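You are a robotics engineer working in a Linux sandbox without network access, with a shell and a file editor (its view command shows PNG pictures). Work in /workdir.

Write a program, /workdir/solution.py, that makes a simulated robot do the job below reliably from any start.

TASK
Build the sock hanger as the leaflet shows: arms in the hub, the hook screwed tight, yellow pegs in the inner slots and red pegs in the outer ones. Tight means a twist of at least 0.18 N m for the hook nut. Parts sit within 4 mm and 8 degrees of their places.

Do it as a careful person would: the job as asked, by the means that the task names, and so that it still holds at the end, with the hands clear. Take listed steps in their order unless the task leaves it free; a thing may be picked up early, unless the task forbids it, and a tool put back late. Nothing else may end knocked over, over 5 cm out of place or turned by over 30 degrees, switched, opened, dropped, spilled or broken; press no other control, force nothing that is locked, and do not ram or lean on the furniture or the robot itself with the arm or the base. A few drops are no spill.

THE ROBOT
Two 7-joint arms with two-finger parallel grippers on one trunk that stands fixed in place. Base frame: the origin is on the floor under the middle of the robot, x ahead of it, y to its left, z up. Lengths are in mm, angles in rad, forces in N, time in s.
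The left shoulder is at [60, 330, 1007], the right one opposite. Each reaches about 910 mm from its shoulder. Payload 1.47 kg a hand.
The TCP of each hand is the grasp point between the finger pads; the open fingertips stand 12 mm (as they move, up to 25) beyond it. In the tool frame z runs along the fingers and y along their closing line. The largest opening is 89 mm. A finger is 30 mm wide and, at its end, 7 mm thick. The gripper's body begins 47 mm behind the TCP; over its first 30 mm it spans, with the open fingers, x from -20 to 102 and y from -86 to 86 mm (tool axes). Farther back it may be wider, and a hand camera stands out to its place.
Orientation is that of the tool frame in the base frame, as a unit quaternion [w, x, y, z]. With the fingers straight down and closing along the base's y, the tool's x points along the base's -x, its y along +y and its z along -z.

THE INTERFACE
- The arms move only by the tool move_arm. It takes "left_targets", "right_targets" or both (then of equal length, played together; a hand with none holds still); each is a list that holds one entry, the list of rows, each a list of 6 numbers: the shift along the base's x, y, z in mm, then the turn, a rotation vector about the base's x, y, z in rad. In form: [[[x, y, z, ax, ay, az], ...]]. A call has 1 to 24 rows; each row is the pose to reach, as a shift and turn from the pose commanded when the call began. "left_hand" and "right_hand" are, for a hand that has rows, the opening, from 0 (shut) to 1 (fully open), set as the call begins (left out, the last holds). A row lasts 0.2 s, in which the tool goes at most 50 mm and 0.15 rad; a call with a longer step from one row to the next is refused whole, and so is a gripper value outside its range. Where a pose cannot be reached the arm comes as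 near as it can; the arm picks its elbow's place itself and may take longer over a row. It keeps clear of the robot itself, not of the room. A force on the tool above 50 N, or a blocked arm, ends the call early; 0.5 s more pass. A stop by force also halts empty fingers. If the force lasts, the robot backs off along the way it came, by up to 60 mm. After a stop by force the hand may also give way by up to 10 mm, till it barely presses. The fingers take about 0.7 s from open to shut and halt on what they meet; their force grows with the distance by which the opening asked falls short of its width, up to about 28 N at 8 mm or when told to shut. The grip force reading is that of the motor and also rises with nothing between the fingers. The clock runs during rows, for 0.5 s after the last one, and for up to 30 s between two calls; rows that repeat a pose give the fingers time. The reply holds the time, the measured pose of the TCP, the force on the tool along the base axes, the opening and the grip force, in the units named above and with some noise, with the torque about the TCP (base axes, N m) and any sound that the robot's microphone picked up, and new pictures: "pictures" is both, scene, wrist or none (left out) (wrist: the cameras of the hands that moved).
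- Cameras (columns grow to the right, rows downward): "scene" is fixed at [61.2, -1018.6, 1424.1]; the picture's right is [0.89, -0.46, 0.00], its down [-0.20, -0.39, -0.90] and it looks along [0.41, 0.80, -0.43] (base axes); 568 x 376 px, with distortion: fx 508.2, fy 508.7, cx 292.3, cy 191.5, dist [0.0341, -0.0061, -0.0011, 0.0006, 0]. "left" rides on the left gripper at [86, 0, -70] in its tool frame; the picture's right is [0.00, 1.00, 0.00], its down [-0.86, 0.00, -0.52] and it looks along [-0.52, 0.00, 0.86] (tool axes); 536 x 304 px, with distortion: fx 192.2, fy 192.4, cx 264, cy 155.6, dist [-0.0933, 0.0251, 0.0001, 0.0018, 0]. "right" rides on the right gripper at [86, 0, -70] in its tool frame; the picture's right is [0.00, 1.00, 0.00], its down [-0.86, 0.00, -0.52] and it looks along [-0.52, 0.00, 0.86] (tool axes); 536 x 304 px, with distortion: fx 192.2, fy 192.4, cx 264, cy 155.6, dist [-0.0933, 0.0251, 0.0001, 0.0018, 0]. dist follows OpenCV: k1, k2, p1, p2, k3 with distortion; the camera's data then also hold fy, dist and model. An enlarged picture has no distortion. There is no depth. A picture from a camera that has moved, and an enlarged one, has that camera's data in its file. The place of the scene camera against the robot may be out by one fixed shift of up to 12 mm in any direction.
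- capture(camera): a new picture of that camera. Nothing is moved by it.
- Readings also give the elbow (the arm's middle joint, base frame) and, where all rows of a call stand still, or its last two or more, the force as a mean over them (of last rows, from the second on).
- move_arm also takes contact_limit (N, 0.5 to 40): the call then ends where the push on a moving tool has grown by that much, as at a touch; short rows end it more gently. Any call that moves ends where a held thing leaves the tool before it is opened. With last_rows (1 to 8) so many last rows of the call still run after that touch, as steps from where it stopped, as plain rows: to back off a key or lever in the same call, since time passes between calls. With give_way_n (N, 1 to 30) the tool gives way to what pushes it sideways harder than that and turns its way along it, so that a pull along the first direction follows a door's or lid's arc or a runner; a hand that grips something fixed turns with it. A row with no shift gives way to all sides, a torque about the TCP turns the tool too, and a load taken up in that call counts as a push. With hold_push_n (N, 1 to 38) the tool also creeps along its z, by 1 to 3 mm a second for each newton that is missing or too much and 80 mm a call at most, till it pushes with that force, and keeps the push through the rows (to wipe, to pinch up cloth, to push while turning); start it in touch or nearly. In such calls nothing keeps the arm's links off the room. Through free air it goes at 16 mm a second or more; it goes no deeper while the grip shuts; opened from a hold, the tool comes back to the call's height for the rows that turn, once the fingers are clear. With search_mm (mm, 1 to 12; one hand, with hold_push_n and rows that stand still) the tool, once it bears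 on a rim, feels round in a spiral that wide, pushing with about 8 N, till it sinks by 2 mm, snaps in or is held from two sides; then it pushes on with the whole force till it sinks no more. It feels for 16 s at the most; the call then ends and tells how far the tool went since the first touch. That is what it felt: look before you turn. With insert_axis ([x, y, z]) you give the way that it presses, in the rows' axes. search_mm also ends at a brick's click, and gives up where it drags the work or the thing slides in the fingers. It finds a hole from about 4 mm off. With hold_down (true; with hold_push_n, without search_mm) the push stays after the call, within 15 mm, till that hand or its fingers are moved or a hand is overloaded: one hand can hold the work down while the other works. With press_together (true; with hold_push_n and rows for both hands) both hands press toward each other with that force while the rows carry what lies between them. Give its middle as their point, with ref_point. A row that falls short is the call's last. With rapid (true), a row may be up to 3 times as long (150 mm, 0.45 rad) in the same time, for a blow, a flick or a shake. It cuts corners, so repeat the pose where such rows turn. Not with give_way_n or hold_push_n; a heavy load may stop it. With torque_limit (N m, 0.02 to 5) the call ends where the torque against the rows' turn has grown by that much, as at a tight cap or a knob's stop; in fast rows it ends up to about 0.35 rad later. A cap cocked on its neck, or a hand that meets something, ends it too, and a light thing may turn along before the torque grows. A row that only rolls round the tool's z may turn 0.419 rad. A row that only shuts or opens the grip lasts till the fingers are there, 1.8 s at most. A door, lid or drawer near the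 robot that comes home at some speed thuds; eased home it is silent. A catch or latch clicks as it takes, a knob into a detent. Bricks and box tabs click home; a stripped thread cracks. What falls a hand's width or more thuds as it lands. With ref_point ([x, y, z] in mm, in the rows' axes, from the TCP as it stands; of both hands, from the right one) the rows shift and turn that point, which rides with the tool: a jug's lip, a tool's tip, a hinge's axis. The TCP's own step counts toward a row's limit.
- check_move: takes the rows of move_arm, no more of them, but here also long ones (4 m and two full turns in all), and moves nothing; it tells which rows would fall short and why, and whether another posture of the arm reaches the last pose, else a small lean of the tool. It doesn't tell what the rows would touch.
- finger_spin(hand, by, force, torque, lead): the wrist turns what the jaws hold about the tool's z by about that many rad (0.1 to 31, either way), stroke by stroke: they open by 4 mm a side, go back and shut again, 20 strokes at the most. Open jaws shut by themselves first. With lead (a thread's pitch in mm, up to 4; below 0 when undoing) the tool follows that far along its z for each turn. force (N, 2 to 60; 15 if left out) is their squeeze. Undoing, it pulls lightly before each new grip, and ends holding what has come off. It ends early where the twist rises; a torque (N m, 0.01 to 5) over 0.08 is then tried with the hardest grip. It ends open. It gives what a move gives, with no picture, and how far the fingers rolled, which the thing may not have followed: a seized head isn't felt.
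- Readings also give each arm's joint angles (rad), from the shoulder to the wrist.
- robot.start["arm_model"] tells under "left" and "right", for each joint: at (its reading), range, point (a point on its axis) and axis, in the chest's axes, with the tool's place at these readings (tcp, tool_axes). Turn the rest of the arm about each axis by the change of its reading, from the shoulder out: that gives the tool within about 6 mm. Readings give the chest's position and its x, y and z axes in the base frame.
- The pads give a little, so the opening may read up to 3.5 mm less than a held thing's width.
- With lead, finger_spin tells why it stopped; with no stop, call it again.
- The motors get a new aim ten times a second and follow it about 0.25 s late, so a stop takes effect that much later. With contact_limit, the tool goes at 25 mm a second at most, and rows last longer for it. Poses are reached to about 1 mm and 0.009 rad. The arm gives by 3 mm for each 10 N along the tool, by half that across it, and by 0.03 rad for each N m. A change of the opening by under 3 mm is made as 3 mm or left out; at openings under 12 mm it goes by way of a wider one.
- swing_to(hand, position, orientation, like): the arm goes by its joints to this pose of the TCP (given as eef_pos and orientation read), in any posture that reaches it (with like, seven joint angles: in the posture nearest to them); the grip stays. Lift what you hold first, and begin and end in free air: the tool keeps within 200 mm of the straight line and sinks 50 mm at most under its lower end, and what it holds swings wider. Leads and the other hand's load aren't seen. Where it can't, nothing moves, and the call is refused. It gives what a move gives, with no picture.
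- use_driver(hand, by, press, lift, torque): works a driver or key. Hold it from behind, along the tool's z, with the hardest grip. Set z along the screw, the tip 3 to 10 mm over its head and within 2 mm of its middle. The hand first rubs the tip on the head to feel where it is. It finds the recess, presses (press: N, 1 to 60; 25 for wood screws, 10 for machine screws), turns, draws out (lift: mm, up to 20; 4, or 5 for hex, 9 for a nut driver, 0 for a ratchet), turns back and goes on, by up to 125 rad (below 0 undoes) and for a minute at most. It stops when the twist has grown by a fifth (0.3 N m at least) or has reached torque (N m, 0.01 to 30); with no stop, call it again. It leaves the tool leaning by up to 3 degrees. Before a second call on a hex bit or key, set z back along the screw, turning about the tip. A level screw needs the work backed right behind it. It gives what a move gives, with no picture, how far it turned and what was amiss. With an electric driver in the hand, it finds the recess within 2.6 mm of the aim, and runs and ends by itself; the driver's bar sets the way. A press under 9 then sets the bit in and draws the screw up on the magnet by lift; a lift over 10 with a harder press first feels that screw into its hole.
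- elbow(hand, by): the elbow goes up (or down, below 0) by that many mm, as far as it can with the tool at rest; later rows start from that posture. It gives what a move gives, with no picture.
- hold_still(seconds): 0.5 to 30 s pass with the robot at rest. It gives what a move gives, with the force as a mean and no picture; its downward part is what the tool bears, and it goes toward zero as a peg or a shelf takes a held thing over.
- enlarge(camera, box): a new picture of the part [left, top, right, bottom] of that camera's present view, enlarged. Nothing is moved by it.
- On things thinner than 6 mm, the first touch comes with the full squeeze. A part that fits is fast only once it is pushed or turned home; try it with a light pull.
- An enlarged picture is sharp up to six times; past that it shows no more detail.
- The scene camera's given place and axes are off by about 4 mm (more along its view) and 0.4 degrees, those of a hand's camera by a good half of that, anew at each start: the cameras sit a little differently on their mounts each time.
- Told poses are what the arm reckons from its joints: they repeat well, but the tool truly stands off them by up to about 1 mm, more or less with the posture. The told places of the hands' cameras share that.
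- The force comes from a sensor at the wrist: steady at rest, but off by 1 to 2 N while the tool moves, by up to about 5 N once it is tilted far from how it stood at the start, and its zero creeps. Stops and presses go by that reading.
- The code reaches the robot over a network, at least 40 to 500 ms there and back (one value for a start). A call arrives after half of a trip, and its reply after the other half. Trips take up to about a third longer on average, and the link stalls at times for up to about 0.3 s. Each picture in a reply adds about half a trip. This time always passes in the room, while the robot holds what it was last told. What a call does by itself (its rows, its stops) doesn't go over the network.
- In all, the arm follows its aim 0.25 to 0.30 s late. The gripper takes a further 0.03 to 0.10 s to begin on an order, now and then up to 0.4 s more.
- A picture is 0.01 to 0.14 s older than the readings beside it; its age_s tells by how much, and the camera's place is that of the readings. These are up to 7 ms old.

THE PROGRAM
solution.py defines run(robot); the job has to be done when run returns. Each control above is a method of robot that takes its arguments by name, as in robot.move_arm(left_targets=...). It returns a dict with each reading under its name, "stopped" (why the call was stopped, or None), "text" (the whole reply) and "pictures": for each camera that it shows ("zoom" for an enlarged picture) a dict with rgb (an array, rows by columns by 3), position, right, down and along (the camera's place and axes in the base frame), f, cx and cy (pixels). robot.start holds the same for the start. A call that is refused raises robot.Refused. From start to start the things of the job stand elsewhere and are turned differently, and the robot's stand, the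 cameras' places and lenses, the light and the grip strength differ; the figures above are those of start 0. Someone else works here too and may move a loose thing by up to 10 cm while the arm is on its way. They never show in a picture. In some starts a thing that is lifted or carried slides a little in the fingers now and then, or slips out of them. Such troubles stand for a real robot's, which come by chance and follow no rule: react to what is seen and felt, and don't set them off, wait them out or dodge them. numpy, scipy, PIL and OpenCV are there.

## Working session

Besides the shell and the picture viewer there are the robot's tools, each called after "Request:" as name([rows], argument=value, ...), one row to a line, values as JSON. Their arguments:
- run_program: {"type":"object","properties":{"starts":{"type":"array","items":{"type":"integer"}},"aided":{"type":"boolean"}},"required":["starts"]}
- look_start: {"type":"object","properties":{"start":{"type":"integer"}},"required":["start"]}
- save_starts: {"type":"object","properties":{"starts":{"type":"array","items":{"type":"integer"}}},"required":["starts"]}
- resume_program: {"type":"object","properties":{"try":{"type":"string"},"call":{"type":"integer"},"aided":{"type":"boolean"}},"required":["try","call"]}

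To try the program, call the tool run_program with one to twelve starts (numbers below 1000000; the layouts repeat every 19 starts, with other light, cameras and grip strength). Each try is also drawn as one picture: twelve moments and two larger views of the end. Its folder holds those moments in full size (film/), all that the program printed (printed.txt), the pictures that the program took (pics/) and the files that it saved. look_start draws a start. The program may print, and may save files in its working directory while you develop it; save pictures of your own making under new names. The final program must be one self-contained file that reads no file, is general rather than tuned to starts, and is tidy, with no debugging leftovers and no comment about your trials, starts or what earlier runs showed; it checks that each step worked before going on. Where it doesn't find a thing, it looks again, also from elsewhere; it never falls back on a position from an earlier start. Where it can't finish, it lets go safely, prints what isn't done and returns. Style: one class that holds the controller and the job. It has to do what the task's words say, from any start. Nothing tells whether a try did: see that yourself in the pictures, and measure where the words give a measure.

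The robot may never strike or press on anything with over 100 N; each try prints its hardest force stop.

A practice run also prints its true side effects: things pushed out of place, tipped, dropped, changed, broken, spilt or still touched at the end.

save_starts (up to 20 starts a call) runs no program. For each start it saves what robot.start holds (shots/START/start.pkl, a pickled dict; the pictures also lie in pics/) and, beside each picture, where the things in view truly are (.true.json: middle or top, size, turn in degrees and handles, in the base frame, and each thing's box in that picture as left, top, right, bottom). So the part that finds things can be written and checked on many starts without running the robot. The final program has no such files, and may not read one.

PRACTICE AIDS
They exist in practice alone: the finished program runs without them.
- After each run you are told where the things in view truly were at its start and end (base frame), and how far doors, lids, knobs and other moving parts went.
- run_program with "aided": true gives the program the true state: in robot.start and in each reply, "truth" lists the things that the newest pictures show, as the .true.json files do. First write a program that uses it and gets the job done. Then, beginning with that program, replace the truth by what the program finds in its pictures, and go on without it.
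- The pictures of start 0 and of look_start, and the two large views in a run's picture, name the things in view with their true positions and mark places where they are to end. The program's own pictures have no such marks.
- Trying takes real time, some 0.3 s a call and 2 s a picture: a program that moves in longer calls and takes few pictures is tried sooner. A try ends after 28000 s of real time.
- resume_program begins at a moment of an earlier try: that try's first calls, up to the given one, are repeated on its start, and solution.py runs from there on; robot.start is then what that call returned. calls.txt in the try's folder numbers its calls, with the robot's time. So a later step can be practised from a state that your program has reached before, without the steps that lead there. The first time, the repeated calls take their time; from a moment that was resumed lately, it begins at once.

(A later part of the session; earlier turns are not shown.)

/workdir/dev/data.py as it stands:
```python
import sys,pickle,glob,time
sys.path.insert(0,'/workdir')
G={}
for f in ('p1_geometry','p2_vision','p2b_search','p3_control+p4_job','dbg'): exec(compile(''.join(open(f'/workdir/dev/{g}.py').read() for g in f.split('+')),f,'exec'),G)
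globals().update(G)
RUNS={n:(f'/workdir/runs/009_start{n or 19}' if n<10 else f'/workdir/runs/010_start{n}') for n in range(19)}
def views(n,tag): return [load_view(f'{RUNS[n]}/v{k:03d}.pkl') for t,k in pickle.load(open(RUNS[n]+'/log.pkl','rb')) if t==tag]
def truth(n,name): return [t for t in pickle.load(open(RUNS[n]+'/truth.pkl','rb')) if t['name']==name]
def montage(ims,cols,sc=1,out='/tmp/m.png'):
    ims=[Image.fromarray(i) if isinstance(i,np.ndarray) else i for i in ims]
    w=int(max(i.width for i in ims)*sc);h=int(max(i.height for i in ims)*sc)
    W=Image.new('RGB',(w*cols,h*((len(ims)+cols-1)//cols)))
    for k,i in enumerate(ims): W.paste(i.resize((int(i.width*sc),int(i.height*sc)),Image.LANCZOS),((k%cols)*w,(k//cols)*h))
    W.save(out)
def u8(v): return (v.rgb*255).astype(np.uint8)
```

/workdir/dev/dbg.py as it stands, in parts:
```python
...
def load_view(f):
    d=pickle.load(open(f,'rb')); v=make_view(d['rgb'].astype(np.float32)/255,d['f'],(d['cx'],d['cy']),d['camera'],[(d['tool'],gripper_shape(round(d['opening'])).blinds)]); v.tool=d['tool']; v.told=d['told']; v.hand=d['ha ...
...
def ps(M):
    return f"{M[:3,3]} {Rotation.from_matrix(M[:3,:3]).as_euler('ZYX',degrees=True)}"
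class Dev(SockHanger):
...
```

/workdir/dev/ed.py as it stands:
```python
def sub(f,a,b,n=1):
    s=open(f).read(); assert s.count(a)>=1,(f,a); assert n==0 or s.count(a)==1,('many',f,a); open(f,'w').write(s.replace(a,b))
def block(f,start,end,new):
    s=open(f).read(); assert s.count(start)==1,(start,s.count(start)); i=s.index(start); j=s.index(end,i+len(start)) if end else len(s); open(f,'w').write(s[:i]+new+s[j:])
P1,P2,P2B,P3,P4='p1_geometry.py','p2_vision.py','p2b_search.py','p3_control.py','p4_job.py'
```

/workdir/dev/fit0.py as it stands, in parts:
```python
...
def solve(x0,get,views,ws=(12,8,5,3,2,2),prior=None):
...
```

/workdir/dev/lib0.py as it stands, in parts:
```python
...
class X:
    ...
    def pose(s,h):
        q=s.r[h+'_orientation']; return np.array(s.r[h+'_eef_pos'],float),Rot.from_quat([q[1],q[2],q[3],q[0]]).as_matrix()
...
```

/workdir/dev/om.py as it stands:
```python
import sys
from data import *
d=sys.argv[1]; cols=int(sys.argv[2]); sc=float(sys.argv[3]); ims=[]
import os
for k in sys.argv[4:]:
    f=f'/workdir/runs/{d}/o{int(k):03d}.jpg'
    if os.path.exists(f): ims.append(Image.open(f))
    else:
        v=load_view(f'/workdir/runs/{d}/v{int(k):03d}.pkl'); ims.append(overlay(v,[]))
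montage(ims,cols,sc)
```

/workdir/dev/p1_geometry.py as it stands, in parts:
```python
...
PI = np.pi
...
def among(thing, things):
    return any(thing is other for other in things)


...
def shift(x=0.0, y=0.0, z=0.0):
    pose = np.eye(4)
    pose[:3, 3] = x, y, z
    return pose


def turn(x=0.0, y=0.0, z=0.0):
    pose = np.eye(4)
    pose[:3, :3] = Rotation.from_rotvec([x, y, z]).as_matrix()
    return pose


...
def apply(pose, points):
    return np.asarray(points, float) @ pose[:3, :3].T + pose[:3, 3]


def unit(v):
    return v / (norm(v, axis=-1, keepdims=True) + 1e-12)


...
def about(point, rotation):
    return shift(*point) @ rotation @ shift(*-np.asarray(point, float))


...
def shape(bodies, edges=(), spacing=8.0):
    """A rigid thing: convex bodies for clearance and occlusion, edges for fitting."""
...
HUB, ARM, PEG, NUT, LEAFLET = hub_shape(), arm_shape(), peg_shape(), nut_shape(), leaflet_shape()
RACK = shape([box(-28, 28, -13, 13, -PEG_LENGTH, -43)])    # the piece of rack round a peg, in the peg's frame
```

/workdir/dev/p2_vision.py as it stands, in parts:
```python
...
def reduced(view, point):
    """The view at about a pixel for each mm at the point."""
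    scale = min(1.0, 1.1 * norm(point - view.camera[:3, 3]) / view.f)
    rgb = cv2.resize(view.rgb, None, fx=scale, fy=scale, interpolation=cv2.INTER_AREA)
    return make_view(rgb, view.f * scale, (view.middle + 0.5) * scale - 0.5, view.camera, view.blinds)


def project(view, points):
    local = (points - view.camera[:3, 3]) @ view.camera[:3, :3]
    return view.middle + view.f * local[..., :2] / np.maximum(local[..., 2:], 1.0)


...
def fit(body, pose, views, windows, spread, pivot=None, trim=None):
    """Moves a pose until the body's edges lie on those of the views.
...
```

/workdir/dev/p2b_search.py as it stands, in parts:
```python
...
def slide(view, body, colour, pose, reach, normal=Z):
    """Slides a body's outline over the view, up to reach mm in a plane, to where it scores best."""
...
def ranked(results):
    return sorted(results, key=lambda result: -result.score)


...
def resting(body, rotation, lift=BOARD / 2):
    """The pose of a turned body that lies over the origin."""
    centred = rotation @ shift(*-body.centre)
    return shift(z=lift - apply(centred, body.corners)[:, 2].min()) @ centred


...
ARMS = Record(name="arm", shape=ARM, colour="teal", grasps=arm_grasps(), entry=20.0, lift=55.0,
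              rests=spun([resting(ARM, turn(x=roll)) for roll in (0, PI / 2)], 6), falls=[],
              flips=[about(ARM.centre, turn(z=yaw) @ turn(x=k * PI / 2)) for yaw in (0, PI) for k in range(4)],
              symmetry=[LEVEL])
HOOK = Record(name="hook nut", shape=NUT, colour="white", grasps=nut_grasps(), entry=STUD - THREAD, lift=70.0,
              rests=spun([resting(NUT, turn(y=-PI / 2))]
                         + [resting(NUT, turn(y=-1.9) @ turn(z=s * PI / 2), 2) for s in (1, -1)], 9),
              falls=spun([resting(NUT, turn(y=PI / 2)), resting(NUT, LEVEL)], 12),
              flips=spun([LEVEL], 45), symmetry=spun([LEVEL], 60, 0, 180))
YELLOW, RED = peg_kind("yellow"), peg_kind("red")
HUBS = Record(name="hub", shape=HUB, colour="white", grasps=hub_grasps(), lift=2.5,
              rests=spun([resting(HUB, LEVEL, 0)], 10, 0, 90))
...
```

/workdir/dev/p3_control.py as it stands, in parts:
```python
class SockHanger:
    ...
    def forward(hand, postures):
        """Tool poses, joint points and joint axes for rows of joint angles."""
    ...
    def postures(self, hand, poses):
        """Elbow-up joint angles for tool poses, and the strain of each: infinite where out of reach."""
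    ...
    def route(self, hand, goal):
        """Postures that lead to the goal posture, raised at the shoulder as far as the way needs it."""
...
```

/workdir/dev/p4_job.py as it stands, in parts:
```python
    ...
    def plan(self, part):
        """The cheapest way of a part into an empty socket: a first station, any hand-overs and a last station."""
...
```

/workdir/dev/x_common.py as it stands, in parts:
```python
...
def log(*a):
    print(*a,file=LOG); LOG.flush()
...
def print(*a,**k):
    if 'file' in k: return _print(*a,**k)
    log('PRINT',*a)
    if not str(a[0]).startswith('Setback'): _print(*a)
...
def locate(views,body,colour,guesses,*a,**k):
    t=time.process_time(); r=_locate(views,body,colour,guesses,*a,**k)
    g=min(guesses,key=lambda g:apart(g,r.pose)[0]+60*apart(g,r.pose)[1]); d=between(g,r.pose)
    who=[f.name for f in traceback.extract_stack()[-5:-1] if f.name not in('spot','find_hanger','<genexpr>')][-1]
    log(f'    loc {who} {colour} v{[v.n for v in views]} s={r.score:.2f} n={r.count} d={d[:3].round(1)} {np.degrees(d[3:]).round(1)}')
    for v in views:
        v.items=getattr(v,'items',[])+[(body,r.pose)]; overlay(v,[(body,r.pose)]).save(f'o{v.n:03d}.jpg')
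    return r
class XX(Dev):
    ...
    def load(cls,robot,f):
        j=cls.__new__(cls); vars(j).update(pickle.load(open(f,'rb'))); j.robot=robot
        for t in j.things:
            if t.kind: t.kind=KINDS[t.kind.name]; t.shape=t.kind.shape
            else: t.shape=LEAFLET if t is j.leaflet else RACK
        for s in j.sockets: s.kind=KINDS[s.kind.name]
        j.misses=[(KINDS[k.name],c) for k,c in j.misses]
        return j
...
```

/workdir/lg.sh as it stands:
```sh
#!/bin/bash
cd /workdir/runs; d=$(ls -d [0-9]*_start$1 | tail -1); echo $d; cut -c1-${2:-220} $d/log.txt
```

```bash
cd /workdir; ./lg.sh 24 260 | sed -n '1,/mounted 4/p' | grep -v 'loc sight\|calib' | cut -c1-260 | head -90
```

```text
019_start24
    loc view_hanger None v[13] s=0.91 n=266 d=[ 0.7  2.5 -1. ] [-0.   0.1  1.1]
SURVEY 23s table 739.0 [('hub', 660, 143, 797), ('arm', 645, 383, 753), ('arm', 677, 511, 753), ('arm', 473, 302, 753), ('arm', 419, 447, 754), ('hoo', 610, -125, 769), ('yel', 563, -197, 783), ('yel', 561, -300, 783), ('yel', 487, -196, 783), ('yel', 486, -24
STEP call 71 t 103.1 mounted 0 hub [659.73 142.89 843.01] [61.24  0.    0.  ]
better place [509.73  52.89] [9.66]
    loc view_hanger None v[23] s=0.91 n=267 d=[-0.4 -0.3 -0.3] [-0.   0.  -0.1]
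    loc seize white v[24] s=0.92 n=277 d=[ 0.6  0.5 -0.2] [-0.2  0.3  0. ]
    loc seize white v[25] s=0.86 n=228 d=[ 0.1  0.1 -0.1] [ 0. -0.  0.]
    loc view_hanger None v[26] s=0.92 n=271 d=[-0.6  0.  -0.2] [-0.  0.  0.]
    loc inspect teal v[27, 28] s=0.50 n=317 d=[ 1.2 -1.1  4.9] [ 1.8 -3.3 -1. ]
  plan arm [('right', [102.0, 0.0, -28.0], [0.0, 0.0, 1.0], 0.3, 0.0), ('left', [52.0, 0.0, 15.0], [0.0, 0.0, -1.0], 1.3, 0.0), ('left', [52.0, 0.0, 15.0], [0.0, 0.0, -1.0], 0.1, 0.0)] 1.3s call 100
    loc seize teal v[29] s=0.61 n=132 d=[-2.   2.   3.9] [ 1.4 -1.7  0.8]
    loc seize teal v[30] s=0.62 n=113 d=[0.1 0.5 4.5] [ 3.  -0.4  0.1]
    loc check_load teal v[31] s=0.64 n=112 d=[0.3 0.2 1. ] [ 0.4 -0.1 -0. ]
  plan arm [('right', [102.0, 1.0, -27.0], [0.0, -0.0, 1.0], 0.0, 0.0), ('left', [52.0, 0.0, 15.0], [0.0, 0.0, -1.0], 1.0, 0.0), ('left', [52.0, 0.0, 15.0], [0.0, 0.0, -1.0], 0.1, 0.0)] 1.0s call 113
    loc check_load teal v[32] s=0.59 n=112 d=[ 0.2 -0.5 -0.1] [ 0.4  0.3 -0. ]
    loc check_load teal v[32] s=0.59 n=113 d=[ 0.1 -0.6 -0.1] [0.8 0.3 0.4]
    loc seize teal v[33] s=0.78 n=146 d=[ 0.8 -1.4 -0.3] [ 1.1 -0.4  2.4]
    loc seize teal v[34] s=0.71 n=127 d=[-0.2 -0.1  0.1] [ 1.  -0.1  0.8]
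    loc check_load teal v[35] s=0.72 n=127 d=[ 0.  -0.   0.1] [ 0.2 -0.1  0.2]
  plan arm [('left', [53.0, -1.0, 15.0], [-0.0, 0.0, -1.0], 0.0, 0.0), ('left', [53.0, -1.0, 15.0], [-0.0, 0.0, -1.0], 0.0, 0.0)] 0.1s call 133
    loc check_load teal v[36] s=0.76 n=127 d=[ 0.   0.  -0.4] [ 0.3 -0.1  0. ]
    loc check_load teal v[37] s=0.77 n=127 d=[-0.  0. -0.] [-0.1 -0.1 -0. ]
  enters True dz -0.6 [-0.4  0.3 -0.6]
    loc confirm teal v[41] s=0.71 n=118 d=[-1.4 -2.8 -0.5] [-3.4  1.  -0.2]
  MOUNTED arm [-3.1  -0.16 -0.5 ] [-0.18  3.45 -0.77]
STEP call 149 t 251.7 mounted 1 hub [510.12  53.23 843.01] [61.16  0.    0.  ]
    loc inspect teal v[42, 43] s=0.91 n=329 d=[-0.3  1.2  5.5] [-10.   -1.7  -1.1]
  plan arm [('left', [52.0, 0.0, 15.0], [0.0, 0.0, -1.0], 0.1, 0.0), ('left', [52.0, 0.0, 15.0], [0.0, 0.0, -1.0], 0.1, 0.0)] 0.2s call 155
    loc seize teal v[44] s=0.86 n=144 d=[-0.4  0.1 -0.6] [-0.1  0.3 -0. ]
    loc seize teal v[45] s=0.86 n=126 d=[ 0.  -0.2  0.7] [-0.  -0.2 -0. ]
    loc check_load teal v[46] s=0.83 n=126 d=[ 0.  -0.  -0.2] [ 0.1  0.1 -0. ]
  plan arm [('left', [52.0, 0.0, 15.0], [0.0, -0.0, -1.0], 0.0, 0.0), ('left', [52.0, 0.0, 15.0], [0.0, -0.0, -1.0], 0.0, 0.0)] 0.1s call 165
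    loc check_load teal v[47] s=0.88 n=126 d=[ 0.  -0.1  0.3] [-0.1 -0.  -0. ]
    loc check_load teal v[48] s=0.86 n=126 d=[0. 0. 0.] [-0.  0.  0.]
  enters True dz 0.8 [0.1 0.5 1.2]
    loc confirm teal v[52] s=0.95 n=128 d=[-0.7  0.1  0.3] [-0.9 -1.4  0.1]
  MOUNTED arm [0.61 0.25 0.33] [0.07 1.68 0.12]
STEP call 179 t 295.9 mounted 2 hub [509.84  53.31 843.01] [61.26  0.    0.  ]
    loc inspect teal v[53, 54] s=0.80 n=281 d=[ 0.2  2.5 -4. ] [ 0.2 -0.1 -1.2]
  plan arm [('left', [102.0, 21.0, -6.0], [0.0, -1.0, 0.0], 0.3, 0.0), ('right', [52.0, 0.0, 15.0], [0.0, 0.0, -1.0], 0.7, 0.0), ('right', [52.0, 0.0, 15.0], [0.0, 0.0, -1.0], 0.1, 0.0)] 1.3s call 185
    loc seize teal v[55] s=0.90 n=93 d=[0.1 0.  0.1] [-0.  -0.1  0.1]
    loc seize teal v[56] s=0.90 n=53 d=[-0.1  0.4  0.4] [ 0.  -0.2 -0.1]
    loc check_load teal v[57] s=0.90 n=53 d=[-0.1 -0.1  0.5] [ 0.3 -0.   0.1]
  plan arm [('left', [102.0, 21.0, -6.0], [0.0, -1.0, 0.0], 0.0, 0.0), ('right', [52.0, 0.0, 15.0], [0.0, 0.0, -1.0], 0.7, 0.0), ('right', [52.0, 0.0, 15.0], [0.0, 0.0, -1.0], 0.1, 0.0)] 1.0s call 195
    loc check_load teal v[58] s=0.88 n=53 d=[ 0.1 -0.2 -0.4] [ 0.1 -0.1  0. ]
    loc seize teal v[59] s=0.80 n=109 d=[ 0.4  1.8 -2.3] [-0.  -1.2 -0.5]
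    loc seize teal v[60] s=0.73 n=97 d=[ 0.2 -0.8  0. ] [0.1 0.2 0.3]
    loc check_load teal v[61] s=0.65 n=127 d=[ 0.1  0.1 -0.1] [-0.  0.  0.]
  plan arm [('right', [53.0, 1.0, 15.0], [0.0, -0.0, -1.0], 0.0, 0.0), ('right', [53.0, 1.0, 15.0], [0.0, -0.0, -1.0], 0.0, 0.0)] 0.1s call 212
    loc check_load teal v[62] s=0.75 n=126 d=[0.2 0.2 0.3] [ 0.2 -0.2 -0.1]
    loc check_load teal v[63] s=0.72 n=126 d=[-0.1 -0.1 -0.2] [-0.   0.1 -0. ]
  enters True dz -0.3 [0.4 0.1 0.2]
    loc confirm teal v[67] s=0.86 n=127 d=[-0.5 -1.1 -1.6] [ 1.1 -0.6  0.1]
  MOUNTED arm [ 1.18  0.06 -1.62] [ 0.09  1.27 -0.04]
STEP call 227 t 376.3 mounted 3 hub [509.62  54.24 843.01] [61.54  0.    0.  ]
    loc inspect teal v[68, 69] s=0.91 n=335 d=[-2.1  2.2  5.4] [-3.9  2.9 -1.8]
  plan arm [('left', [52.0, 0.0, 15.0], [0.0, 0.0, -1.0], 0.5, 0.0), ('left', [52.0, 0.0, 15.0], [0.0, 0.0, -1.0], 2.6, 0.0)] 0.1s call 237
    loc seize teal v[70] s=0.88 n=155 d=[-0.   0.2 -0.1] [0.2 0.2 0. ]
    loc seize teal v[71] s=0.91 n=130 d=[-0.1  0.3  0.2] [ 0.1  0.1 -0.1]
    loc check_load teal v[72] s=0.88 n=130 d=[ 0.  -0.1  0.1] [0.  0.1 0.1]
  plan arm [('left', [52.0, -0.0, 15.0], [-0.0, -0.0, -1.0], 0.0, 0.0), ('left', [52.0, -0.0, 15.0], [-0.0, -0.0, -1.0], 0.0, 0.0)] 0.1s call 247
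    loc check_load teal v[73] s=0.87 n=131 d=[-0.   0.  -0.1] [ 0.2 -0.1 -0. ]
    loc check_load teal v[74] s=0.88 n=131 d=[0.  0.1 0.1] [ 0.1 -0.  -0. ]
  enters True dz 0.6 [-0.7  0.4  1.6]
    loc confirm teal v[78] s=0.87 n=144 d=[-0.   0.2  1.5] [0.9 2.4 0.8]
  MOUNTED arm [-0.1   0.16  1.47] [ 0.83  2.54 -0.4 ]
STEP call 261 t 429.3 mounted 4 hub [510.23  53.98 843.01] [60.6  0.   0. ]
```

```bash
cd /workdir; ./lg.sh 23 230 | sed -n '1,/Setback 2/p' | grep -v 'loc sight\|calib\|check_load\|stop ' | tail -28; cd dev; python om.py 019_start24 3 0.5 27 28 29 30 33 41
```

```text
  MOUNTED arm [0.35 0.15 0.95] [-0.18  1.97 -0.32]
STEP call 175 t 280.5 mounted 3 hub [411.36 185.05 844.03] [64.23  0.    0.  ]
    loc inspect teal v[59, 60] s=0.39 n=284 d=[  5.4 -11.   -4. ] [ 1.6  4.6 -2.1]
PRINT Setback 1: the arm has to be looked for
STOCK call 182
    loc view_hanger None v[61, 62] s=0.86 n=1413 d=[-0.1  0.6 -0.2] [-0.  -0.1 -0.1]
    loc audit teal v[61, 62] s=0.90 n=270 d=[0.1 0.4 0.5] [-1.5  1.6 -0. ]
    loc audit teal v[61, 62] s=0.86 n=278 d=[-0.6  0.4 -0.4] [-1.1 -1.3 -0.1]
    loc audit teal v[61, 62] s=0.95 n=275 d=[-0.1 -0.4  0.7] [ 2.  -0.4 -0. ]
    loc audit teal v[61, 62] s=0.05 n=278 d=[ 1.1  2.7 -0.8] [ 0.1  0.2 -1.2]
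    loc view_hanger None v[75] s=0.88 n=707 d=[-0.1 -0.  -0.5] [ 0.  -0.1  0. ]
SURVEY 33s table 740.0 [('hub', 411, 186, 798), ('arm', 291, 561, 754), ('hoo', 496, -221, 770), ('yel', 416, -214, 784), ('yel', 409, -112, 784), ('yel', 338, -167, 784), ('yel', 334, -116, 784), ('red', 343, -219, 784), ('red', 
STEP call 224 t 355.1 mounted 3 hub [411.22 185.62 844.03] [64.18  0.    0.  ]
    loc inspect teal v[76, 77] s=0.80 n=327 d=[ 1.6 -2.8 14.7] [ 0.8 -7.5 -3. ]
  plan arm [('left', [97.0, 0.0, -31.0], [0.4, 0.0, 0.9], 0.3, 0.0), ('right', [52.0, 0.0, 15.0], [0.0, 0.0, -1.0], 1.0, 0.0), ('right', [52.0, 0.0, 15.0], [0.0, 0.0, -1.0], 0.1, 0.0)] 0.9s call 231
    loc seize teal v[78] s=0.79 n=149 d=[ 0.2 -0.3  0.4] [-0.3 -0.  -0.1]
    loc seize teal v[79] s=0.77 n=103 d=[-0.2  0.4  0. ] [-0.8 -0.1  0.2]
  plan arm [('left', [96.0, 0.0, -31.0], [0.4, 0.0, 0.9], 0.0, 0.0), ('right', [52.0, 0.0, 15.0], [0.0, 0.0, -1.0], 0.9, 0.0), ('right', [52.0, 0.0, 15.0], [0.0, 0.0, -1.0], 0.1, 0.0)] 0.7s call 241
    loc seize teal v[82] s=0.65 n=144 d=[ 1.8 -0.7  0.8] [ 0.7 -0.   0.2]
    loc seize teal v[83] s=0.66 n=127 d=[-0.4 -0.8  0.1] [ 0.  -0.   0.8]
  plan arm [('right', [52.0, 0.0, 16.0], [-0.0, 0.0, -1.0], 0.0, 0.0), ('right', [52.0, 0.0, 16.0], [-0.0, 0.0, -1.0], 0.0, 0.0)] 0.0s call 263
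  enters False dz 10.5 [-0.5  0.1  0.5]
  enters False dz 10.7 [-0.3  0.1  0.5]
  enters False dz 10.7 [-0.6  0.4  0.4]
  enters False dz 10.5 [-0.6  0.3  0.5]
  enters False dz 10.3 [-0.6  0.2  0.9]
  enters False dz 10.8 [-0.2  0.3  0.6]
PRINT Setback 2: the arm did not go into its place
```

View /tmp/m.png

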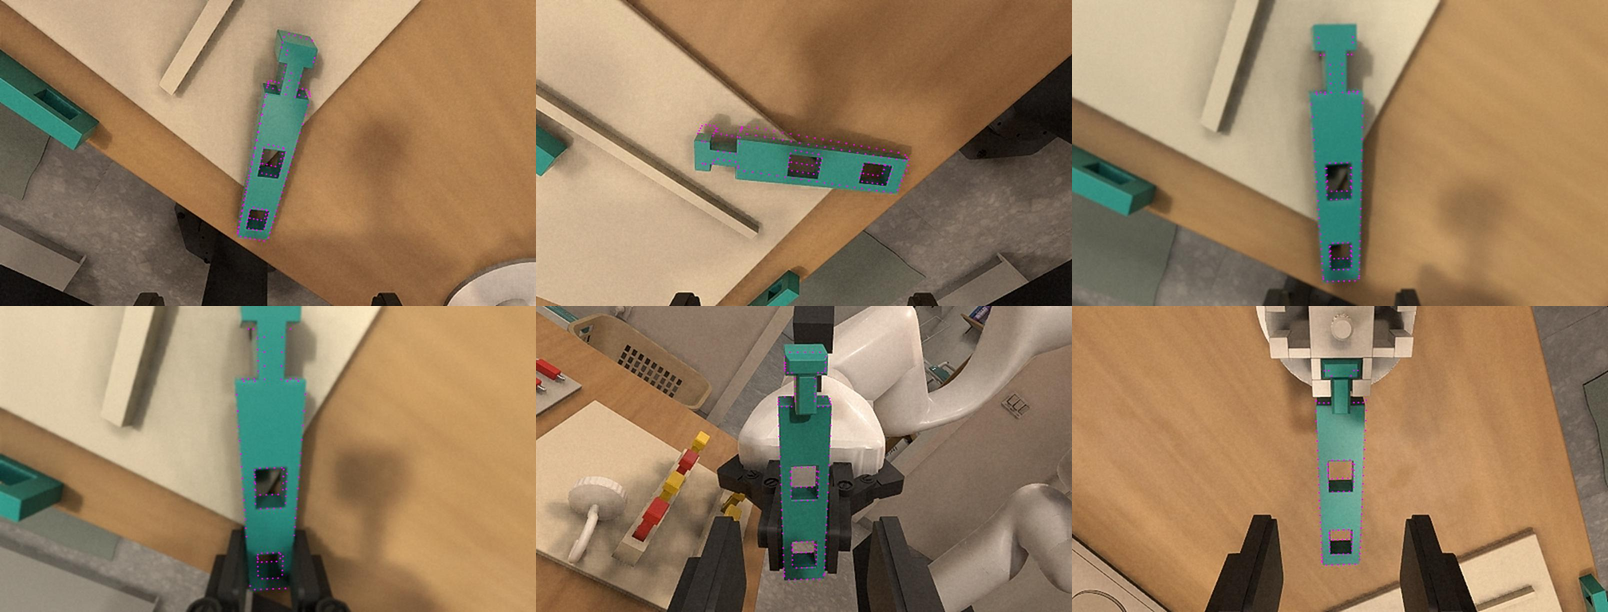

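```bash
cd /workdir/dev; python om.py 019_start23 3 0.5 59 60 76 77 82 83 86 87 88; ../lg.sh 23 200 | sed -n '/call 263/,+12p'
```

```text
  plan arm [('right', [52.0, 0.0, 16.0], [-0.0, 0.0, -1.0], 0.0, 0.0), ('right', [52.0, 0.0, 16.0], [-0.0, 0.0, -1.0], 0.0, 0.0)] 0.0s call 263
    loc check_load teal v[85] s=0.62 n=128 d=[ 0.   0.1 -1. ] [-0.3 -0.4 -0. ]
    loc check_load teal v[85] s=0.62 n=128 d=[ 0.1  0.  -1.2] [-0.3 -0.4 -0. ]
    loc check_load teal v[86] s=0.61 n=128 d=[ 0.1 -0.  -0.1] [ 0. -0. -0.]
    loc check_load teal v[86] s=0.61 n=128 d=[ 0.1 -0.  -0.2] [-0.  -0.1 -0. ]
    loc sight None v[87] s=0.81 n=407 d=[1.  0.1 0.9] [-0.   0.   0.2]
    stop 274 stopped in row 3 (right hand): the force on the tool changed by as much as was asked; the commanded 
  enters False dz 10.5 [-0.5  0.1  0.5]
    loc check_load teal v[88] s=0.62 n=128 d=[ 0. -0.  0.] [0.  0.1 0. ]
    loc check_load teal v[88] s=0.62 n=128 d=[ 0. -0. -0.] [ 0.1 -0.  -0. ]
    loc sight None v[89] s=0.79 n=408 d=[0.2 0.1 0.7] [-0. -0.  0.]
    stop 281 stopped in row 3 (right hand): the force on the tool changed by as much as was asked; the commanded 
  enters False dz 10.7 [-0.3  0.1  0.5]
```

View /tmp/m.png

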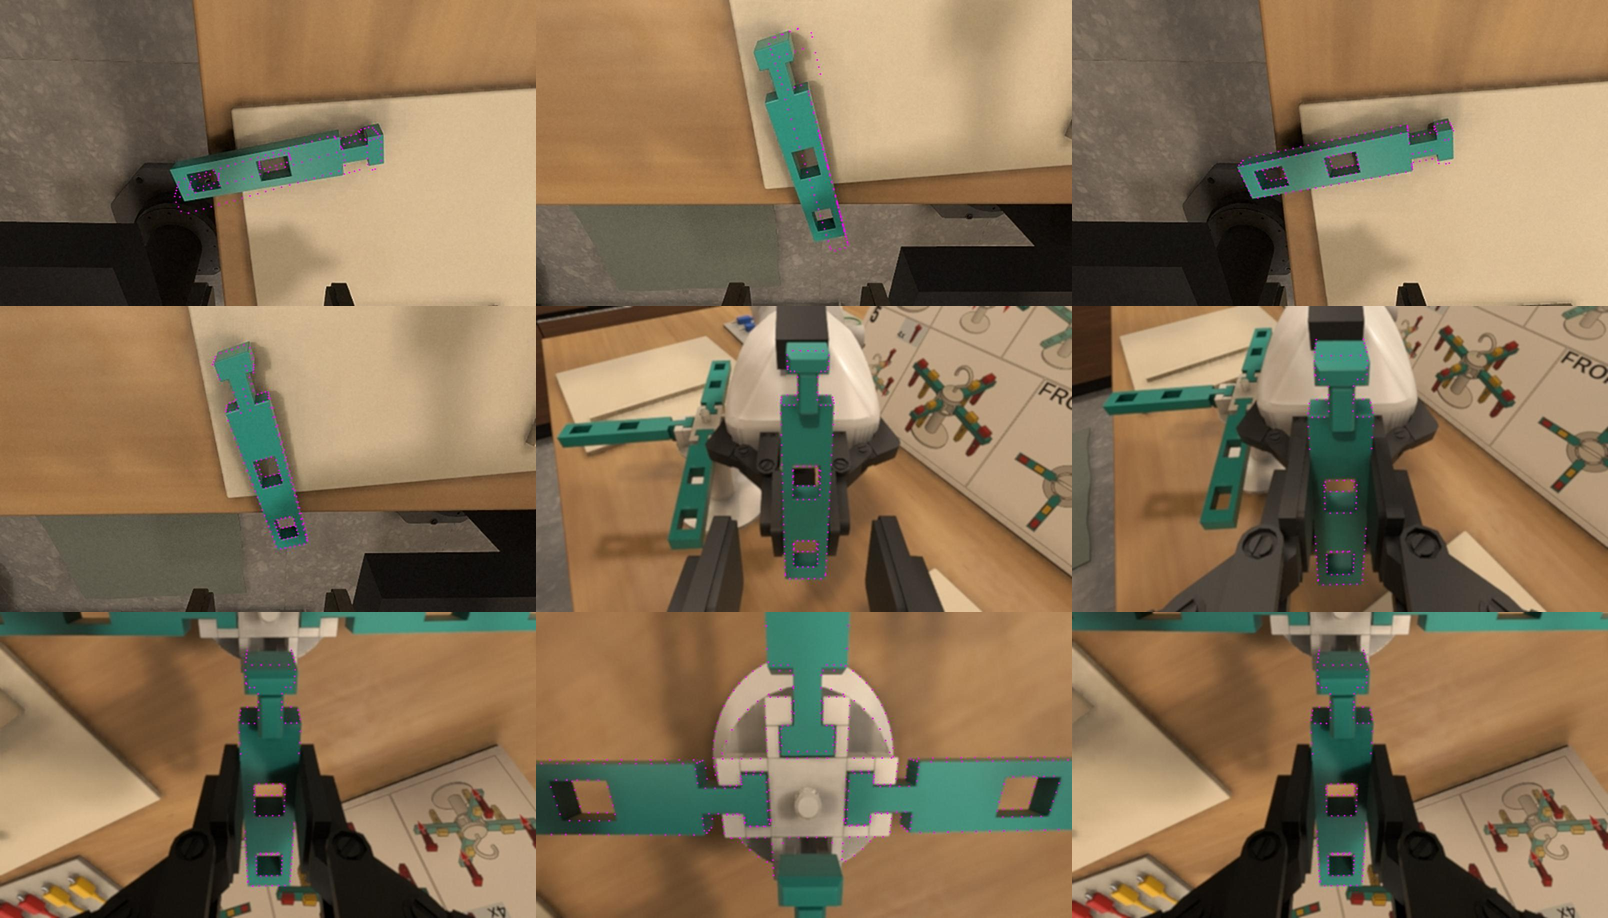

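```bash
cd /workdir/dev; cat > t_flip.py <<'E'
from data import *
import re,os
def cases(pattern,colour='teal'):
    for d in sorted(glob.glob('/workdir/runs/'+pattern)):
        st=None
        for l in open(d+'/log.txt'):
            m=re.match(r'STEP call (\d+)',l)
            if m: st=int(m[1])
            m=re.match(r'\s+loc inspect '+colour+r' v\[([\d, ]+)\] s=([\d.]+)',l)
            if m:
                ks=[int(k) for k in m[1].split(',')]; vs=[load_view(f'{d}/v{k:03d}.pkl') for k in ks]
                S=pickle.load(open(f'{d}/state_{st}.pkl','rb'))
                mounted=[s.part for s in S['sockets']]
                things=[t for t in S['things'] if t.pose is not None]
                parts=[t for t in things if t.kind and t.kind.colour==colour and t.kind.name!='hub' and not among(t,mounted)]
                p=min(parts,key=lambda t:sum(norm(project(v,apply(t.pose,t.shape.centre))-v.size/2) for v in vs))
                for v in vs: v.blinds=v.blinds+[(t.pose,t.shape) for t in things if t is not p]
                yield d[14:],ks,vs,p,float(m[2])
if __name__=='__main__':
  C=(60.7,0,-5.9)
  FL=[about(C,turn(z=yaw)@turn(x=k*PI/2)) for yaw in (0,PI) for k in range(4)]
  for d,ks,vs,p,s0 in cases('019_*'):
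    t=time.process_time()
    g=[shift(z=z)@p.pose@f for z in (0,-6,6) for f in FL]
    r=locate(vs,ARM,'teal',g,22,(10,10,8,.2,.2,.2),None,12); t1=time.process_time()-t
    alt=[locate(vs,ARM,'teal',[r.pose@f],3,(3,3,3,.1,.1,.1),None,1) for f in FL]
    print(d,ks,s0,'->',round(r.score,2),np.round(r.pose[2,2],2),'alts',[round(float(a.score),2) for a in alt],f'{t1:.1f}s',flush=True)
E
python t_flip.py 2>&1 | head -40
```

```text
019_start21 [26, 27] 0.91 -> 0.42 -0.07 alts [0.42, 0.24, 0.42, 0.25, 0.43, 0.23, 0.39, 0.19] 0.4s
019_start21 [37, 38] 0.91 -> 0.91 1.0 alts [0.9, 0.39, 0.8, 0.4, 0.5, 0.37, 0.51, 0.38] 0.4s
019_start21 [48, 49] 0.8 -> 0.8 1.0 alts [0.8, 0.41, 0.73, 0.33, 0.47, 0.32, 0.5, 0.33] 0.4s
019_start21 [59, 60] 0.89 -> 0.89 0.99 alts [0.89, 0.37, 0.78, 0.38, 0.45, 0.32, 0.47, 0.36] 0.4s
019_start22 [45, 46] 0.39 -> 0.42 -0.99 alts [0.82, 0.32, 0.92, 0.28, 0.38, 0.34, 0.37, 0.51] 0.4s
019_start22 [59, 60] 0.42 -> 0.43 -0.98 alts [0.81, 0.51, 0.9, 0.48, 0.49, 0.35, 0.35, 0.5] 0.4s
019_start22 [75, 76] 0.5 -> 0.5 0.99 alts [0.92, 0.35, 0.82, 0.35, 0.48, 0.48, 0.47, 0.34] 0.4s
019_start22 [86, 87] 0.88 -> 0.88 0.97 alts [0.87, 0.48, 0.81, 0.53, 0.48, 0.46, 0.47, 0.47] 0.4s
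019_start22 [98, 99] 0.91 -> 0.91 1.0 alts [0.91, 0.37, 0.82, 0.38, 0.55, 0.35, 0.54, 0.34] 0.4s
019_start22 [109, 110] 0.92 -> 0.92 0.99 alts [0.93, 0.4, 0.82, 0.43, 0.51, 0.4, 0.51, 0.39] 0.4s
019_start23 [26, 27] 0.92 -> 0.92 0.97 alts [0.92, 0.37, 0.81, 0.34, 0.53, 0.45, 0.51, 0.4] 0.4s
019_start23 [37, 38] 0.94 -> 0.94 1.0 alts [0.94, 0.31, 0.83, 0.36, 0.52, 0.51, 0.51, 0.3] 0.4s
019_start23 [48, 49] 0.84 -> 0.84 1.0 alts [0.84, 0.48, 0.75, 0.51, 0.51, 0.35, 0.51, 0.52] 0.4s
019_start23 [59, 60] 0.39 -> 0.81 -0.99 alts [0.81, 0.35, 0.91, 0.42, 0.54, 0.31, 0.51, 0.34] 0.4s
019_start23 [76, 77] 0.8 -> 0.82 -0.99 alts [0.82, 0.43, 0.92, 0.38, 0.52, 0.32, 0.52, 0.31] 0.4s
019_start23 [144, 145] 0.94 -> 0.94 1.0 alts [0.94, 0.43, 0.92, 0.45, 0.61, 0.33, 0.63, 0.34] 0.5s
019_start23 [193, 194] 0.94 -> 0.94 1.0 alts [0.93, 0.4, 0.91, 0.43, 0.6, 0.36, 0.62, 0.38] 0.5s
019_start23 [242, 243] 0.94 -> 0.94 1.0 alts [0.94, 0.42, 0.91, 0.42, 0.6, 0.34, 0.64, 0.34] 0.5s
019_start24 [27, 28] 0.5 -> 0.92 0.98 alts [0.91, 0.54, 0.81, 0.49, 0.54, 0.35, 0.54, 0.48] 0.4s
019_start24 [42, 43] 0.91 -> 0.91 0.98 alts [0.91, 0.41, 0.81, 0.42, 0.54, 0.39, 0.56, 0.6] 0.4s
019_start24 [53, 54] 0.8 -> 0.8 -0.0 alts [0.8, 0.37, 0.69, 0.36, 0.53, 0.36, 0.53, 0.38] 0.4s
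019_start24 [68, 69] 0.91 -> 0.91 1.0 alts [0.91, 0.45, 0.83, 0.46, 0.53, 0.52, 0.56, 0.45] 0.4s
019_start25 [25, 26] 0.86 -> 0.86 0.96 alts [0.85, 0.44, 0.76, 0.53, 0.5, 0.39, 0.49, 0.34] 0.4s
019_start25 [36, 37] 0.69 -> 0.69 0.94 alts [0.9, 0.38, 0.77, 0.34, 0.48, 0.34, 0.49, 0.34] 0.4s
019_start25 [47, 48] 0.92 -> 0.92 1.0 alts [0.92, 0.47, 0.82, 0.47, 0.53, 0.51, 0.52, 0.36] 0.4s
019_start25 [58, 59] 0.91 -> 0.91 1.0 alts [0.91, 0.46, 0.8, 0.41, 0.5, 0.47, 0.51, 0.41] 0.4s
019_start26 [26, 27] 0.9 -> 0.9 0.99 alts [0.9, 0.37, 0.82, 0.4, 0.53, 0.34, 0.54, 0.33] 0.4s
019_start26 [37, 38] 0.94 -> 0.94 1.0 alts [0.94, 0.37, 0.84, 0.39, 0.55, 0.39, 0.55, 0.4] 0.4s
019_start26 [48, 49] 0.9 -> 0.9 1.0 alts [0.89, 0.4, 0.8, 0.33, 0.54, 0.41, 0.5, 0.37] 0.4s
019_start26 [59, 60] 0.9 -> 0.9 1.0 alts [0.9, 0.38, 0.79, 0.37, 0.52, 0.47, 0.51, 0.39] 0.4s
```

```bash
cd /workdir/dev; cat > t_flip2.py <<'E'
from t_flip import *
C=(60.7,0,-5.9)
FL=[about(C,turn(z=yaw)@turn(x=k*PI/2)) for yaw in (0,PI) for k in range(4)]
def settle(vs,pose,zs):
    r=locate(vs,ARM,'teal',[shift(z=z)@pose@f for z in zs for f in FL],22,(10,10,8,.2,.2,.2),None,8)
    for _ in range(3):
        a=locate(vs,ARM,'teal',[r.pose@f for f in FL],4,(6,6,6,.15,.15,.15),None,8)
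        done=a.score<r.score+.02; r=max(r,a,key=lambda x:x.score)
        if done: break
    return r
rng=np.random.default_rng(0); bad=0;n=0
for d,ks,vs,p,s0 in cases('019_*'):
    out=[]
    for k in range(5):
        g=p.pose if k==0 else about(apply(p.pose,C),turn(z=rng.normal()*.05))@shift(*rng.normal(size=2)*5,0)@p.pose@about(ARM.centre,turn(z=PI*rng.integers(2))@turn(x=PI/2*rng.integers(4)))
        r=settle(vs,g,(0,)); out.append((round(float(r.score),2),round(float(r.pose[2,2]),1)))
    best=max(out); b=sum(o[0]<best[0]-.05 for o in out); bad+=b; n+=5
    if b: print(d,ks,s0,out,flush=True)
print(bad,n)
E
time python t_flip2.py 2>&1 | head -40
```

```text
019_start21 [37, 38] 0.91 [(0.91, 1.0), (0.91, 1.0), (0.91, 1.0), (0.49, -0.2), (0.91, 1.0)]
019_start22 [45, 46] 0.39 [(0.92, 1.0), (0.92, 1.0), (0.92, 1.0), (0.92, 1.0), (0.57, 1.0)]
019_start22 [59, 60] 0.42 [(0.9, 1.0), (0.9, 1.0), (0.42, -0.9), (0.9, 1.0), (0.9, 1.0)]
019_start22 [75, 76] 0.5 [(0.92, 1.0), (0.92, 1.0), (0.92, 1.0), (0.92, 1.0), (0.43, 1.0)]
019_start23 [59, 60] 0.39 [(0.92, 1.0), (0.92, 1.0), (0.92, 1.0), (0.45, -1.0), (0.91, 1.0)]
019_start23 [76, 77] 0.8 [(0.92, 1.0), (0.92, 1.0), (0.92, 1.0), (0.38, 1.0), (0.92, 1.0)]
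019_start24 [27, 28] 0.5 [(0.49, 1.0), (0.49, 1.0), (0.92, 1.0), (0.92, 1.0), (0.92, 1.0)]
019_start24 [42, 43] 0.91 [(0.91, 1.0), (0.52, 0.9), (0.52, 0.2), (0.54, -0.3), (0.51, -0.2)]
019_start24 [68, 69] 0.91 [(0.91, 1.0), (0.53, -0.1), (0.91, 1.0), (0.91, 1.0), (0.91, 1.0)]
019_start25 [36, 37] 0.69 [(0.9, 0.9), (0.9, 0.9), (0.9, 0.9), (0.49, -0.2), (0.5, -0.1)]
019_start25 [47, 48] 0.92 [(0.92, 1.0), (0.92, 1.0), (0.92, 1.0), (0.45, -0.1), (0.92, 1.0)]
019_start26 [26, 27] 0.9 [(0.9, 1.0), (0.9, 1.0), (0.49, 1.0), (0.9, 1.0), (0.9, 1.0)]
019_start26 [37, 38] 0.94 [(0.94, 1.0), (0.45, -1.0), (0.94, 1.0), (0.94, 1.0), (0.94, 1.0)]
18 150
real	1m46.616s
user	1m44.441s
sys	0m0.196s
```

```bash
cd /workdir/dev; python - <<'E'
from ed import *
block(P2B,'def locate(','def resting(','''def slide_in_all(views, body, colour, pose, reach, normal, leeway):
    """Slides a body in each view and puts it where their rays meet, which may be about leeway mm off the plane."""
    centre = apply(pose, body.centre)
    results = [slide(view, body, colour, pose, reach, normal) for view in views]
    stiffness, pull = np.outer(normal, normal) / leeway ** 2, np.zeros(3)
    for view, result in zip(views, results):
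        found = apply(result.pose, body.centre)
        ray = unit(found - view.camera[:3, 3])
        across = (np.eye(3) - np.outer(ray, ray)) / 1.5 ** 2
        stiffness, pull = stiffness + across, pull + across @ (found - centre)
    return Record(pose=shift(*np.linalg.solve(stiffness, pull)) @ pose, score=sum(result.score for result in results))


def locate(views, body, colour, guesses, reach, spread, pivot=None, tries=3):
    """The best fit to close views, starting from guessed poses that may be off by reach mm.

    Without a pivot the guesses slide over the table; with one they are of a held part and slide across the view.
    """
    centre = apply(guesses[0], body.centre)
    small = [reduced(view, centre) for view in views]
    normal = Z if pivot is None else unit(centre - views[0].camera[:3, 3])
    slid = ranked(slide_in_all(small, body, colour, guess, reach, normal, spread[2]) for guess in guesses)
    results = []
    for guess in guesses[:1] + [rough.pose for rough in slid[:tries]]:
        pose = fit(body, guess, small, (5, 3.5, 2.5, 2), spread, pivot).pose
        results.append(fit(body, pose, views, (5, 3, 2, 2), spread, pivot))
    return ranked(results)[0]


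''')
E
sed -i 's/\[shift(z=z)@pose@f for z in zs for f in FL\]/[about(apply(pose,C),turn(z=w))@pose@f@about(C,turn(*(p*(pose@f)[:3,:3].T@unit(np.cross(Z,pose[:3,0]))))) for w in (0,-.07,.07) for p in (0,-.12,.12) for f in FL]/' t_flip2.py; time python t_flip2.py 2>&1 | head -40
```

```text
0 150
real	2m4.971s
user	2m1.796s
sys	0m0.349s
```

```bash
cd /workdir; ./lg.sh 24 200 | grep -B7 -A3 'no way there' | cut -c1-200; ./lg.sh 25 200 | grep -B5 -A3 'no way there'; ./lg.sh 22 200 | sed -n '1,/STEP/p'; ./lg.sh 22 200 | grep -B6 -A8 'did not close'; ./lg.sh 25 200 | grep -B8 -A6 'enters False' | grep -v check_load | head -30
```

```text
    loc check_load white v[87] s=0.79 n=101 d=[ 0.  0. -0.] [-0.1 -0.  -0. ]
  plan hook nut [('left', [0.0, -10.0, 2.0], [-0.0, 1.0, 0.0], 0.0, 0.0), ('right', [0.0, 0.0, 64.0], [0.0, 0.0, -1.0], 1.1, 0.0), ('right', [0.0, 0.0, 64.0], [0.0, 0.0, -1.0], 0.0, 0.0)] 0.1s call 30
    loc check_load white v[88] s=0.79 n=101 d=[ 0.3 -0.5 -0.3] [-0.4 -0.1  0. ]
    loc seize white v[89] s=0.67 n=74 d=[-0.8 -0.4  1.5] [ 0.1  0.6 -0.7]
    loc seize white v[90] s=0.61 n=50 d=[-0.6 -0.3 -0.1] [ 0.9 -1.4  0.6]
    loc check_load white v[91] s=0.63 n=69 d=[ 0.6  0.2 -0.1] [-0.  -0.3 -0.3]
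  plan hook nut [('right', [-1.0, -0.0, 64.0], [0.0, -0.0, -1.0], 0.0, 0.0), ('right', [-1.0, -0.0, 64.0], [0.0, -0.0, -1.0], 0.0, 0.0)] 0.0s call 320
PRINT Setback 1: it found no way there; nothing moved
STOCK call 321
    loc view_hanger None v[92, 93] s=0.78 n=1684 d=[-0.5 -0.8  0.2] [ 0.1 -0.1  0.3]
    loc audit teal v[92, 93] s=0.97 n=273 d=[ 0.3  0.2 -6.1] [-2.   1.4  0.5]
    loc check_load white v[83] s=0.75 n=90 d=[ 0.2  0.5 -2. ] [ 1.4 -0.1  0. ]
    loc seize white v[84] s=0.71 n=85 d=[ 0.1  1.1 -0.4] [0.8 0.  0. ]
    loc seize white v[85] s=0.69 n=71 d=[-0.   0.3 -0.1] [-0.   0.7  0.3]
    loc check_load white v[86] s=0.75 n=72 d=[-0.2 -0.1 -0. ] [-0.1  0.  -0.1]
  plan hook nut [('left', [0.0, -0.0, 64.0], [0.0, 0.0, -1.0], 0.0, 0.0), ('left', [0.0, -0.0, 64.0], [0.0, 0.0, -1.0], 0.0, 0.0)] 0.0s call 285
PRINT Setback 1: it found no way there; nothing moved
STOCK call 286
    loc view_hanger None v[87, 88] s=0.88 n=1742 d=[-0.3  0.5  0.2] [-0.1 -0.1  0.1]
    loc audit teal v[87, 88] s=0.87 n=320 d=[-0.5  0.4  1.6] [-2.3  1.2 -0.2]
019_start22
    loc view_hanger None v[13] s=0.88 n=265 d=[ 6.6  3.6 -1.4] [-0.1 -0.1  1.4]
    loc calibrate white v[14] s=0.86 n=260 d=[-0.3  0.2 -2.9] [-0.2 -0.1 -0. ]
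PRINT Setback 1: the hub is not where it was seen
STOCK call 51
    loc view_hanger None v[18] s=0.07 n=265 d=[ 0.2 -4.1  0. ] [-0.  -0.  -0.9]
    loc view_hanger None v[18] s=0.87 n=263 d=[14.6 35.1 -0.7] [-0.  -0.1  0.5]
    loc view_hanger None v[18] s=0.88 n=263 d=[-0.1 -0.  -1.1] [-0.1 -0.1 -0. ]
    loc audit teal v[18] s=0.08 n=143 d=[ 3.1  1.9 -0.1] [0.  0.1 1.9]
    loc audit teal v[18] s=0.11 n=79 d=[ 2.8 -0.4 -0.4] [-0.3 -0.5  3.8]
    loc audit teal v[18] s=0.38 n=158 d=[ 0.5 -0.3  1.2] [ 0.1  0.4 -1.2]
    loc audit teal v[18] s=0.08 n=144 d=[ 3.6  2.1 -1.4] [ 0.3  0.7 -2. ]
    loc view_hanger None v[31] s=0.89 n=266 d=[-0.6 -0.5 -1.5] [-0.1 -0.1  0.1]
    loc calibrate white v[32] s=0.88 n=260 d=[-0.2  0.3 -2.8] [-0.3 -0.1 -0.1]
calib left [-0.87  3.34 -1.92] [ 0.01 -0.08 -0.24]
    loc calibrate white v[38] s=0.75 n=260 d=[-1.3  3.4  1.3] [-0.1  0.1  0.1]
calib right [2.83 1.27 2.36] [0.07 0.03 0.02]
SURVEY 28s table 740.3 [('hub', 661, 101, 798), ('arm', 579, 373, 754), ('arm', 720, 529, 754), ('arm', 571, 516, 754), ('arm', 699, 404, 754), ('hoo', 738, -47, 770), ('yel', 539, -124, 784), ('yel',
STEP call 122 t 195.3 mounted 0 hub [660.68 101.13 844.32] [71.91  0.    0.  ]
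  MOUNTED arm [-0.04 -0.4   1.38] [ 0.04  2.61 -0.47]
STEP call 354 t 673.8 mounted 4 hub [526.51 161.1  844.32] [72.49  0.    0.  ]
    loc inspect white v[120, 121] s=0.76 n=231 d=[-1.4 -0.5 -4.5] [-0.1  7.1 -2.1]
  plan hook nut [('right', [11.0, -6.0, 6.0], [-0.8, 0.5, -0.3], 0.6, 4.4), ('left', [0.0, 0.0, 64.0], [0.0, 0.0, -1.0], 0.7, 0.0), ('left', [0.0, 0.0, 64.0], [0.0, 0.0, -1.0], 0.0, 0.0)] 0.3s call 36
    loc seize white v[122] s=0.80 n=136 d=[-0.1  0.8 -1.1] [-0.2  0.  -0.3]
    stop 373 stopped in row 12 (right hand): the force on the tool changed by as much as was asked; the commanded
PRINT Setback 4: the fingers did not close well on the hook nut
STOCK call 375
    loc view_hanger None v[123, 124] s=0.86 n=1704 d=[-0.5 -0.1  0. ] [-0.1 -0.   0. ]
    loc audit teal v[123, 124] s=0.93 n=294 d=[-0.1  0.3  1. ] [-1.8  1.1 -0.1]
    loc audit teal v[123, 124] s=0.88 n=282 d=[-0.2  0.3  0.7] [-1.6 -1.5 -0.1]
    loc audit teal v[123, 124] s=0.88 n=275 d=[-0.1 -0.2  0.6] [ 2.1  1.  -0. ]
    loc audit teal v[123, 124] s=0.85 n=271 d=[-0.1 -0.3  0.7] [ 0.3  1.9 -0.1]
STEP call 384 t 730.8 mounted 4 hub [526.03 160.97 844.32] [72.51  0.    0.  ]
    loc inspect white v[125, 126] s=0.74 n=225 d=[ 0.6 -0.6  0.3] [0.7 0.3 0.2]
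  plan yellow peg [('left', [4.0, -0.0, 20.0], [-0.3, 0.0, -0.9], 0.0, 0.0), ('left', [4.0, -0.0, 20.0], [-0.3, 0.0, -0.9], 0.2, 0.2)] 0.1s call 495
    loc sight None v[129] s=0.85 n=235 d=[ 0.1 -0.9  0. ] [-0.  -0.1  0. ]
    loc sight teal v[129] s=0.89 n=46 d=[ 0.  -0.1 -0.2] [-0.  -0.   0.3]
    stop 505 stopped in row 18 (left hand): the force on the tool changed by as much as was asked; the commanded 
  enters False dz 8.8 [ 0.5 -0.2  0.4]
    loc sight None v[131] s=0.85 n=241 d=[-0.3  0.3  0.1] [-0.  -0.1  0.1]
    loc sight teal v[131] s=0.87 n=46 d=[-0.  0. -0.] [-0.  -0.   0.1]
    stop 513 stopped in row 18 (left hand): the force on the tool changed by as much as was asked; the commanded 
  enters False dz 7.7 [ 0.2 -0.4  0.7]
    loc sight None v[133] s=0.92 n=216 d=[-0.4 -1.6 -0. ] [-0.  -0.1  0.3]
    loc sight teal v[133] s=0.93 n=44 d=[-0.1 -0.  -0.1] [ 0.1 -0.  -0. ]
    stop 521 stopped in row 19 (left hand): the force on the tool changed by as much as was asked; the commanded 
  enters True dz 5.7 [ 0.2 -0.4  0.5]
    loc sight None v[134] s=0.84 n=205 d=[-0.6 -1.6  0.2] [ 0.  -0.1  0.2]
```

```bash
cd /workdir/dev; cat >> data.py <<'E'
def job(run,call):
    j=Dev.__new__(Dev); vars(j).update(pickle.load(open(f'/workdir/runs/{run}/state_{call}.pkl','rb')))
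    K={k.name:k for k in (ARMS,HOOK,YELLOW,RED,HUBS)}
    for t in j.things:
        if t.kind: t.kind=K[t.kind.name]; t.shape=t.kind.shape
        else: t.shape=LEAFLET if t is j.leaflet else RACK
    for s in j.sockets: s.kind=K[s.kind.name]
    return j
E
cat > t_sw.py <<'E'
from data import *
for run,c in (('019_start24',321),('019_start25',286)):
    j=job(run,c); hand=[h for h in j.hands.values() if h.load][0]; part=hand.load
    st=j.plan(part)[1]; goal=shift(z=70)@st.pose@inv(part.grip)
    q,s=j.postures(hand,goal); stops=j.route(hand,q[0]); print(ps(j.pose(hand)),'->',ps(goal))
    for a in stops: print(a)
    for a,b in zip(stops,stops[1:]):
        tips=j.forward(hand,np.linspace(a,b,8))[0][:,:3,3]; print(tips.round())
E
python t_sw.py; grep -n -i "refus\|no way" ../runs/019_start24/calls.txt | head
```

```text
[521.  126.4 928.8] [-152.38   -0.43  134.85] -> [509.7   52.74 985.31] [  59.41   -1.06 -179.99]
[0.52 0.62 0.04 1.45 0.84 1.18 2.83]
[ 0.7   0.39  0.    1.48  0.01  1.25 -0.34]
[[521. 127. 929.]
 [512. 119. 931.]
 [505. 109. 935.]
 [502.  99. 941.]
 [500.  88. 948.]
 [502.  76. 958.]
 [505.  64. 970.]
 [510.  53. 985.]]
[ 582.1 -116.2  921.1] [ 89.9   48.27 179.78] -> [582.48 124.58 985.87] [-102.1     0.03  179.7 ]
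[0.5  0.55 0.06 1.63 1.07 0.77 1.38]
[ 0.37  0.3   0.    1.6   0.    1.25 -1.41]
[[ 582. -116.  921.]
 [ 578.  -97.  931.]
 [ 575.  -72.  939.]
 [ 574.  -42.  945.]
 [ 574.   -7.  952.]
 [ 576.   33.  960.]
 [ 579.   77.  971.]
 [ 582.  125.  986.]]
```

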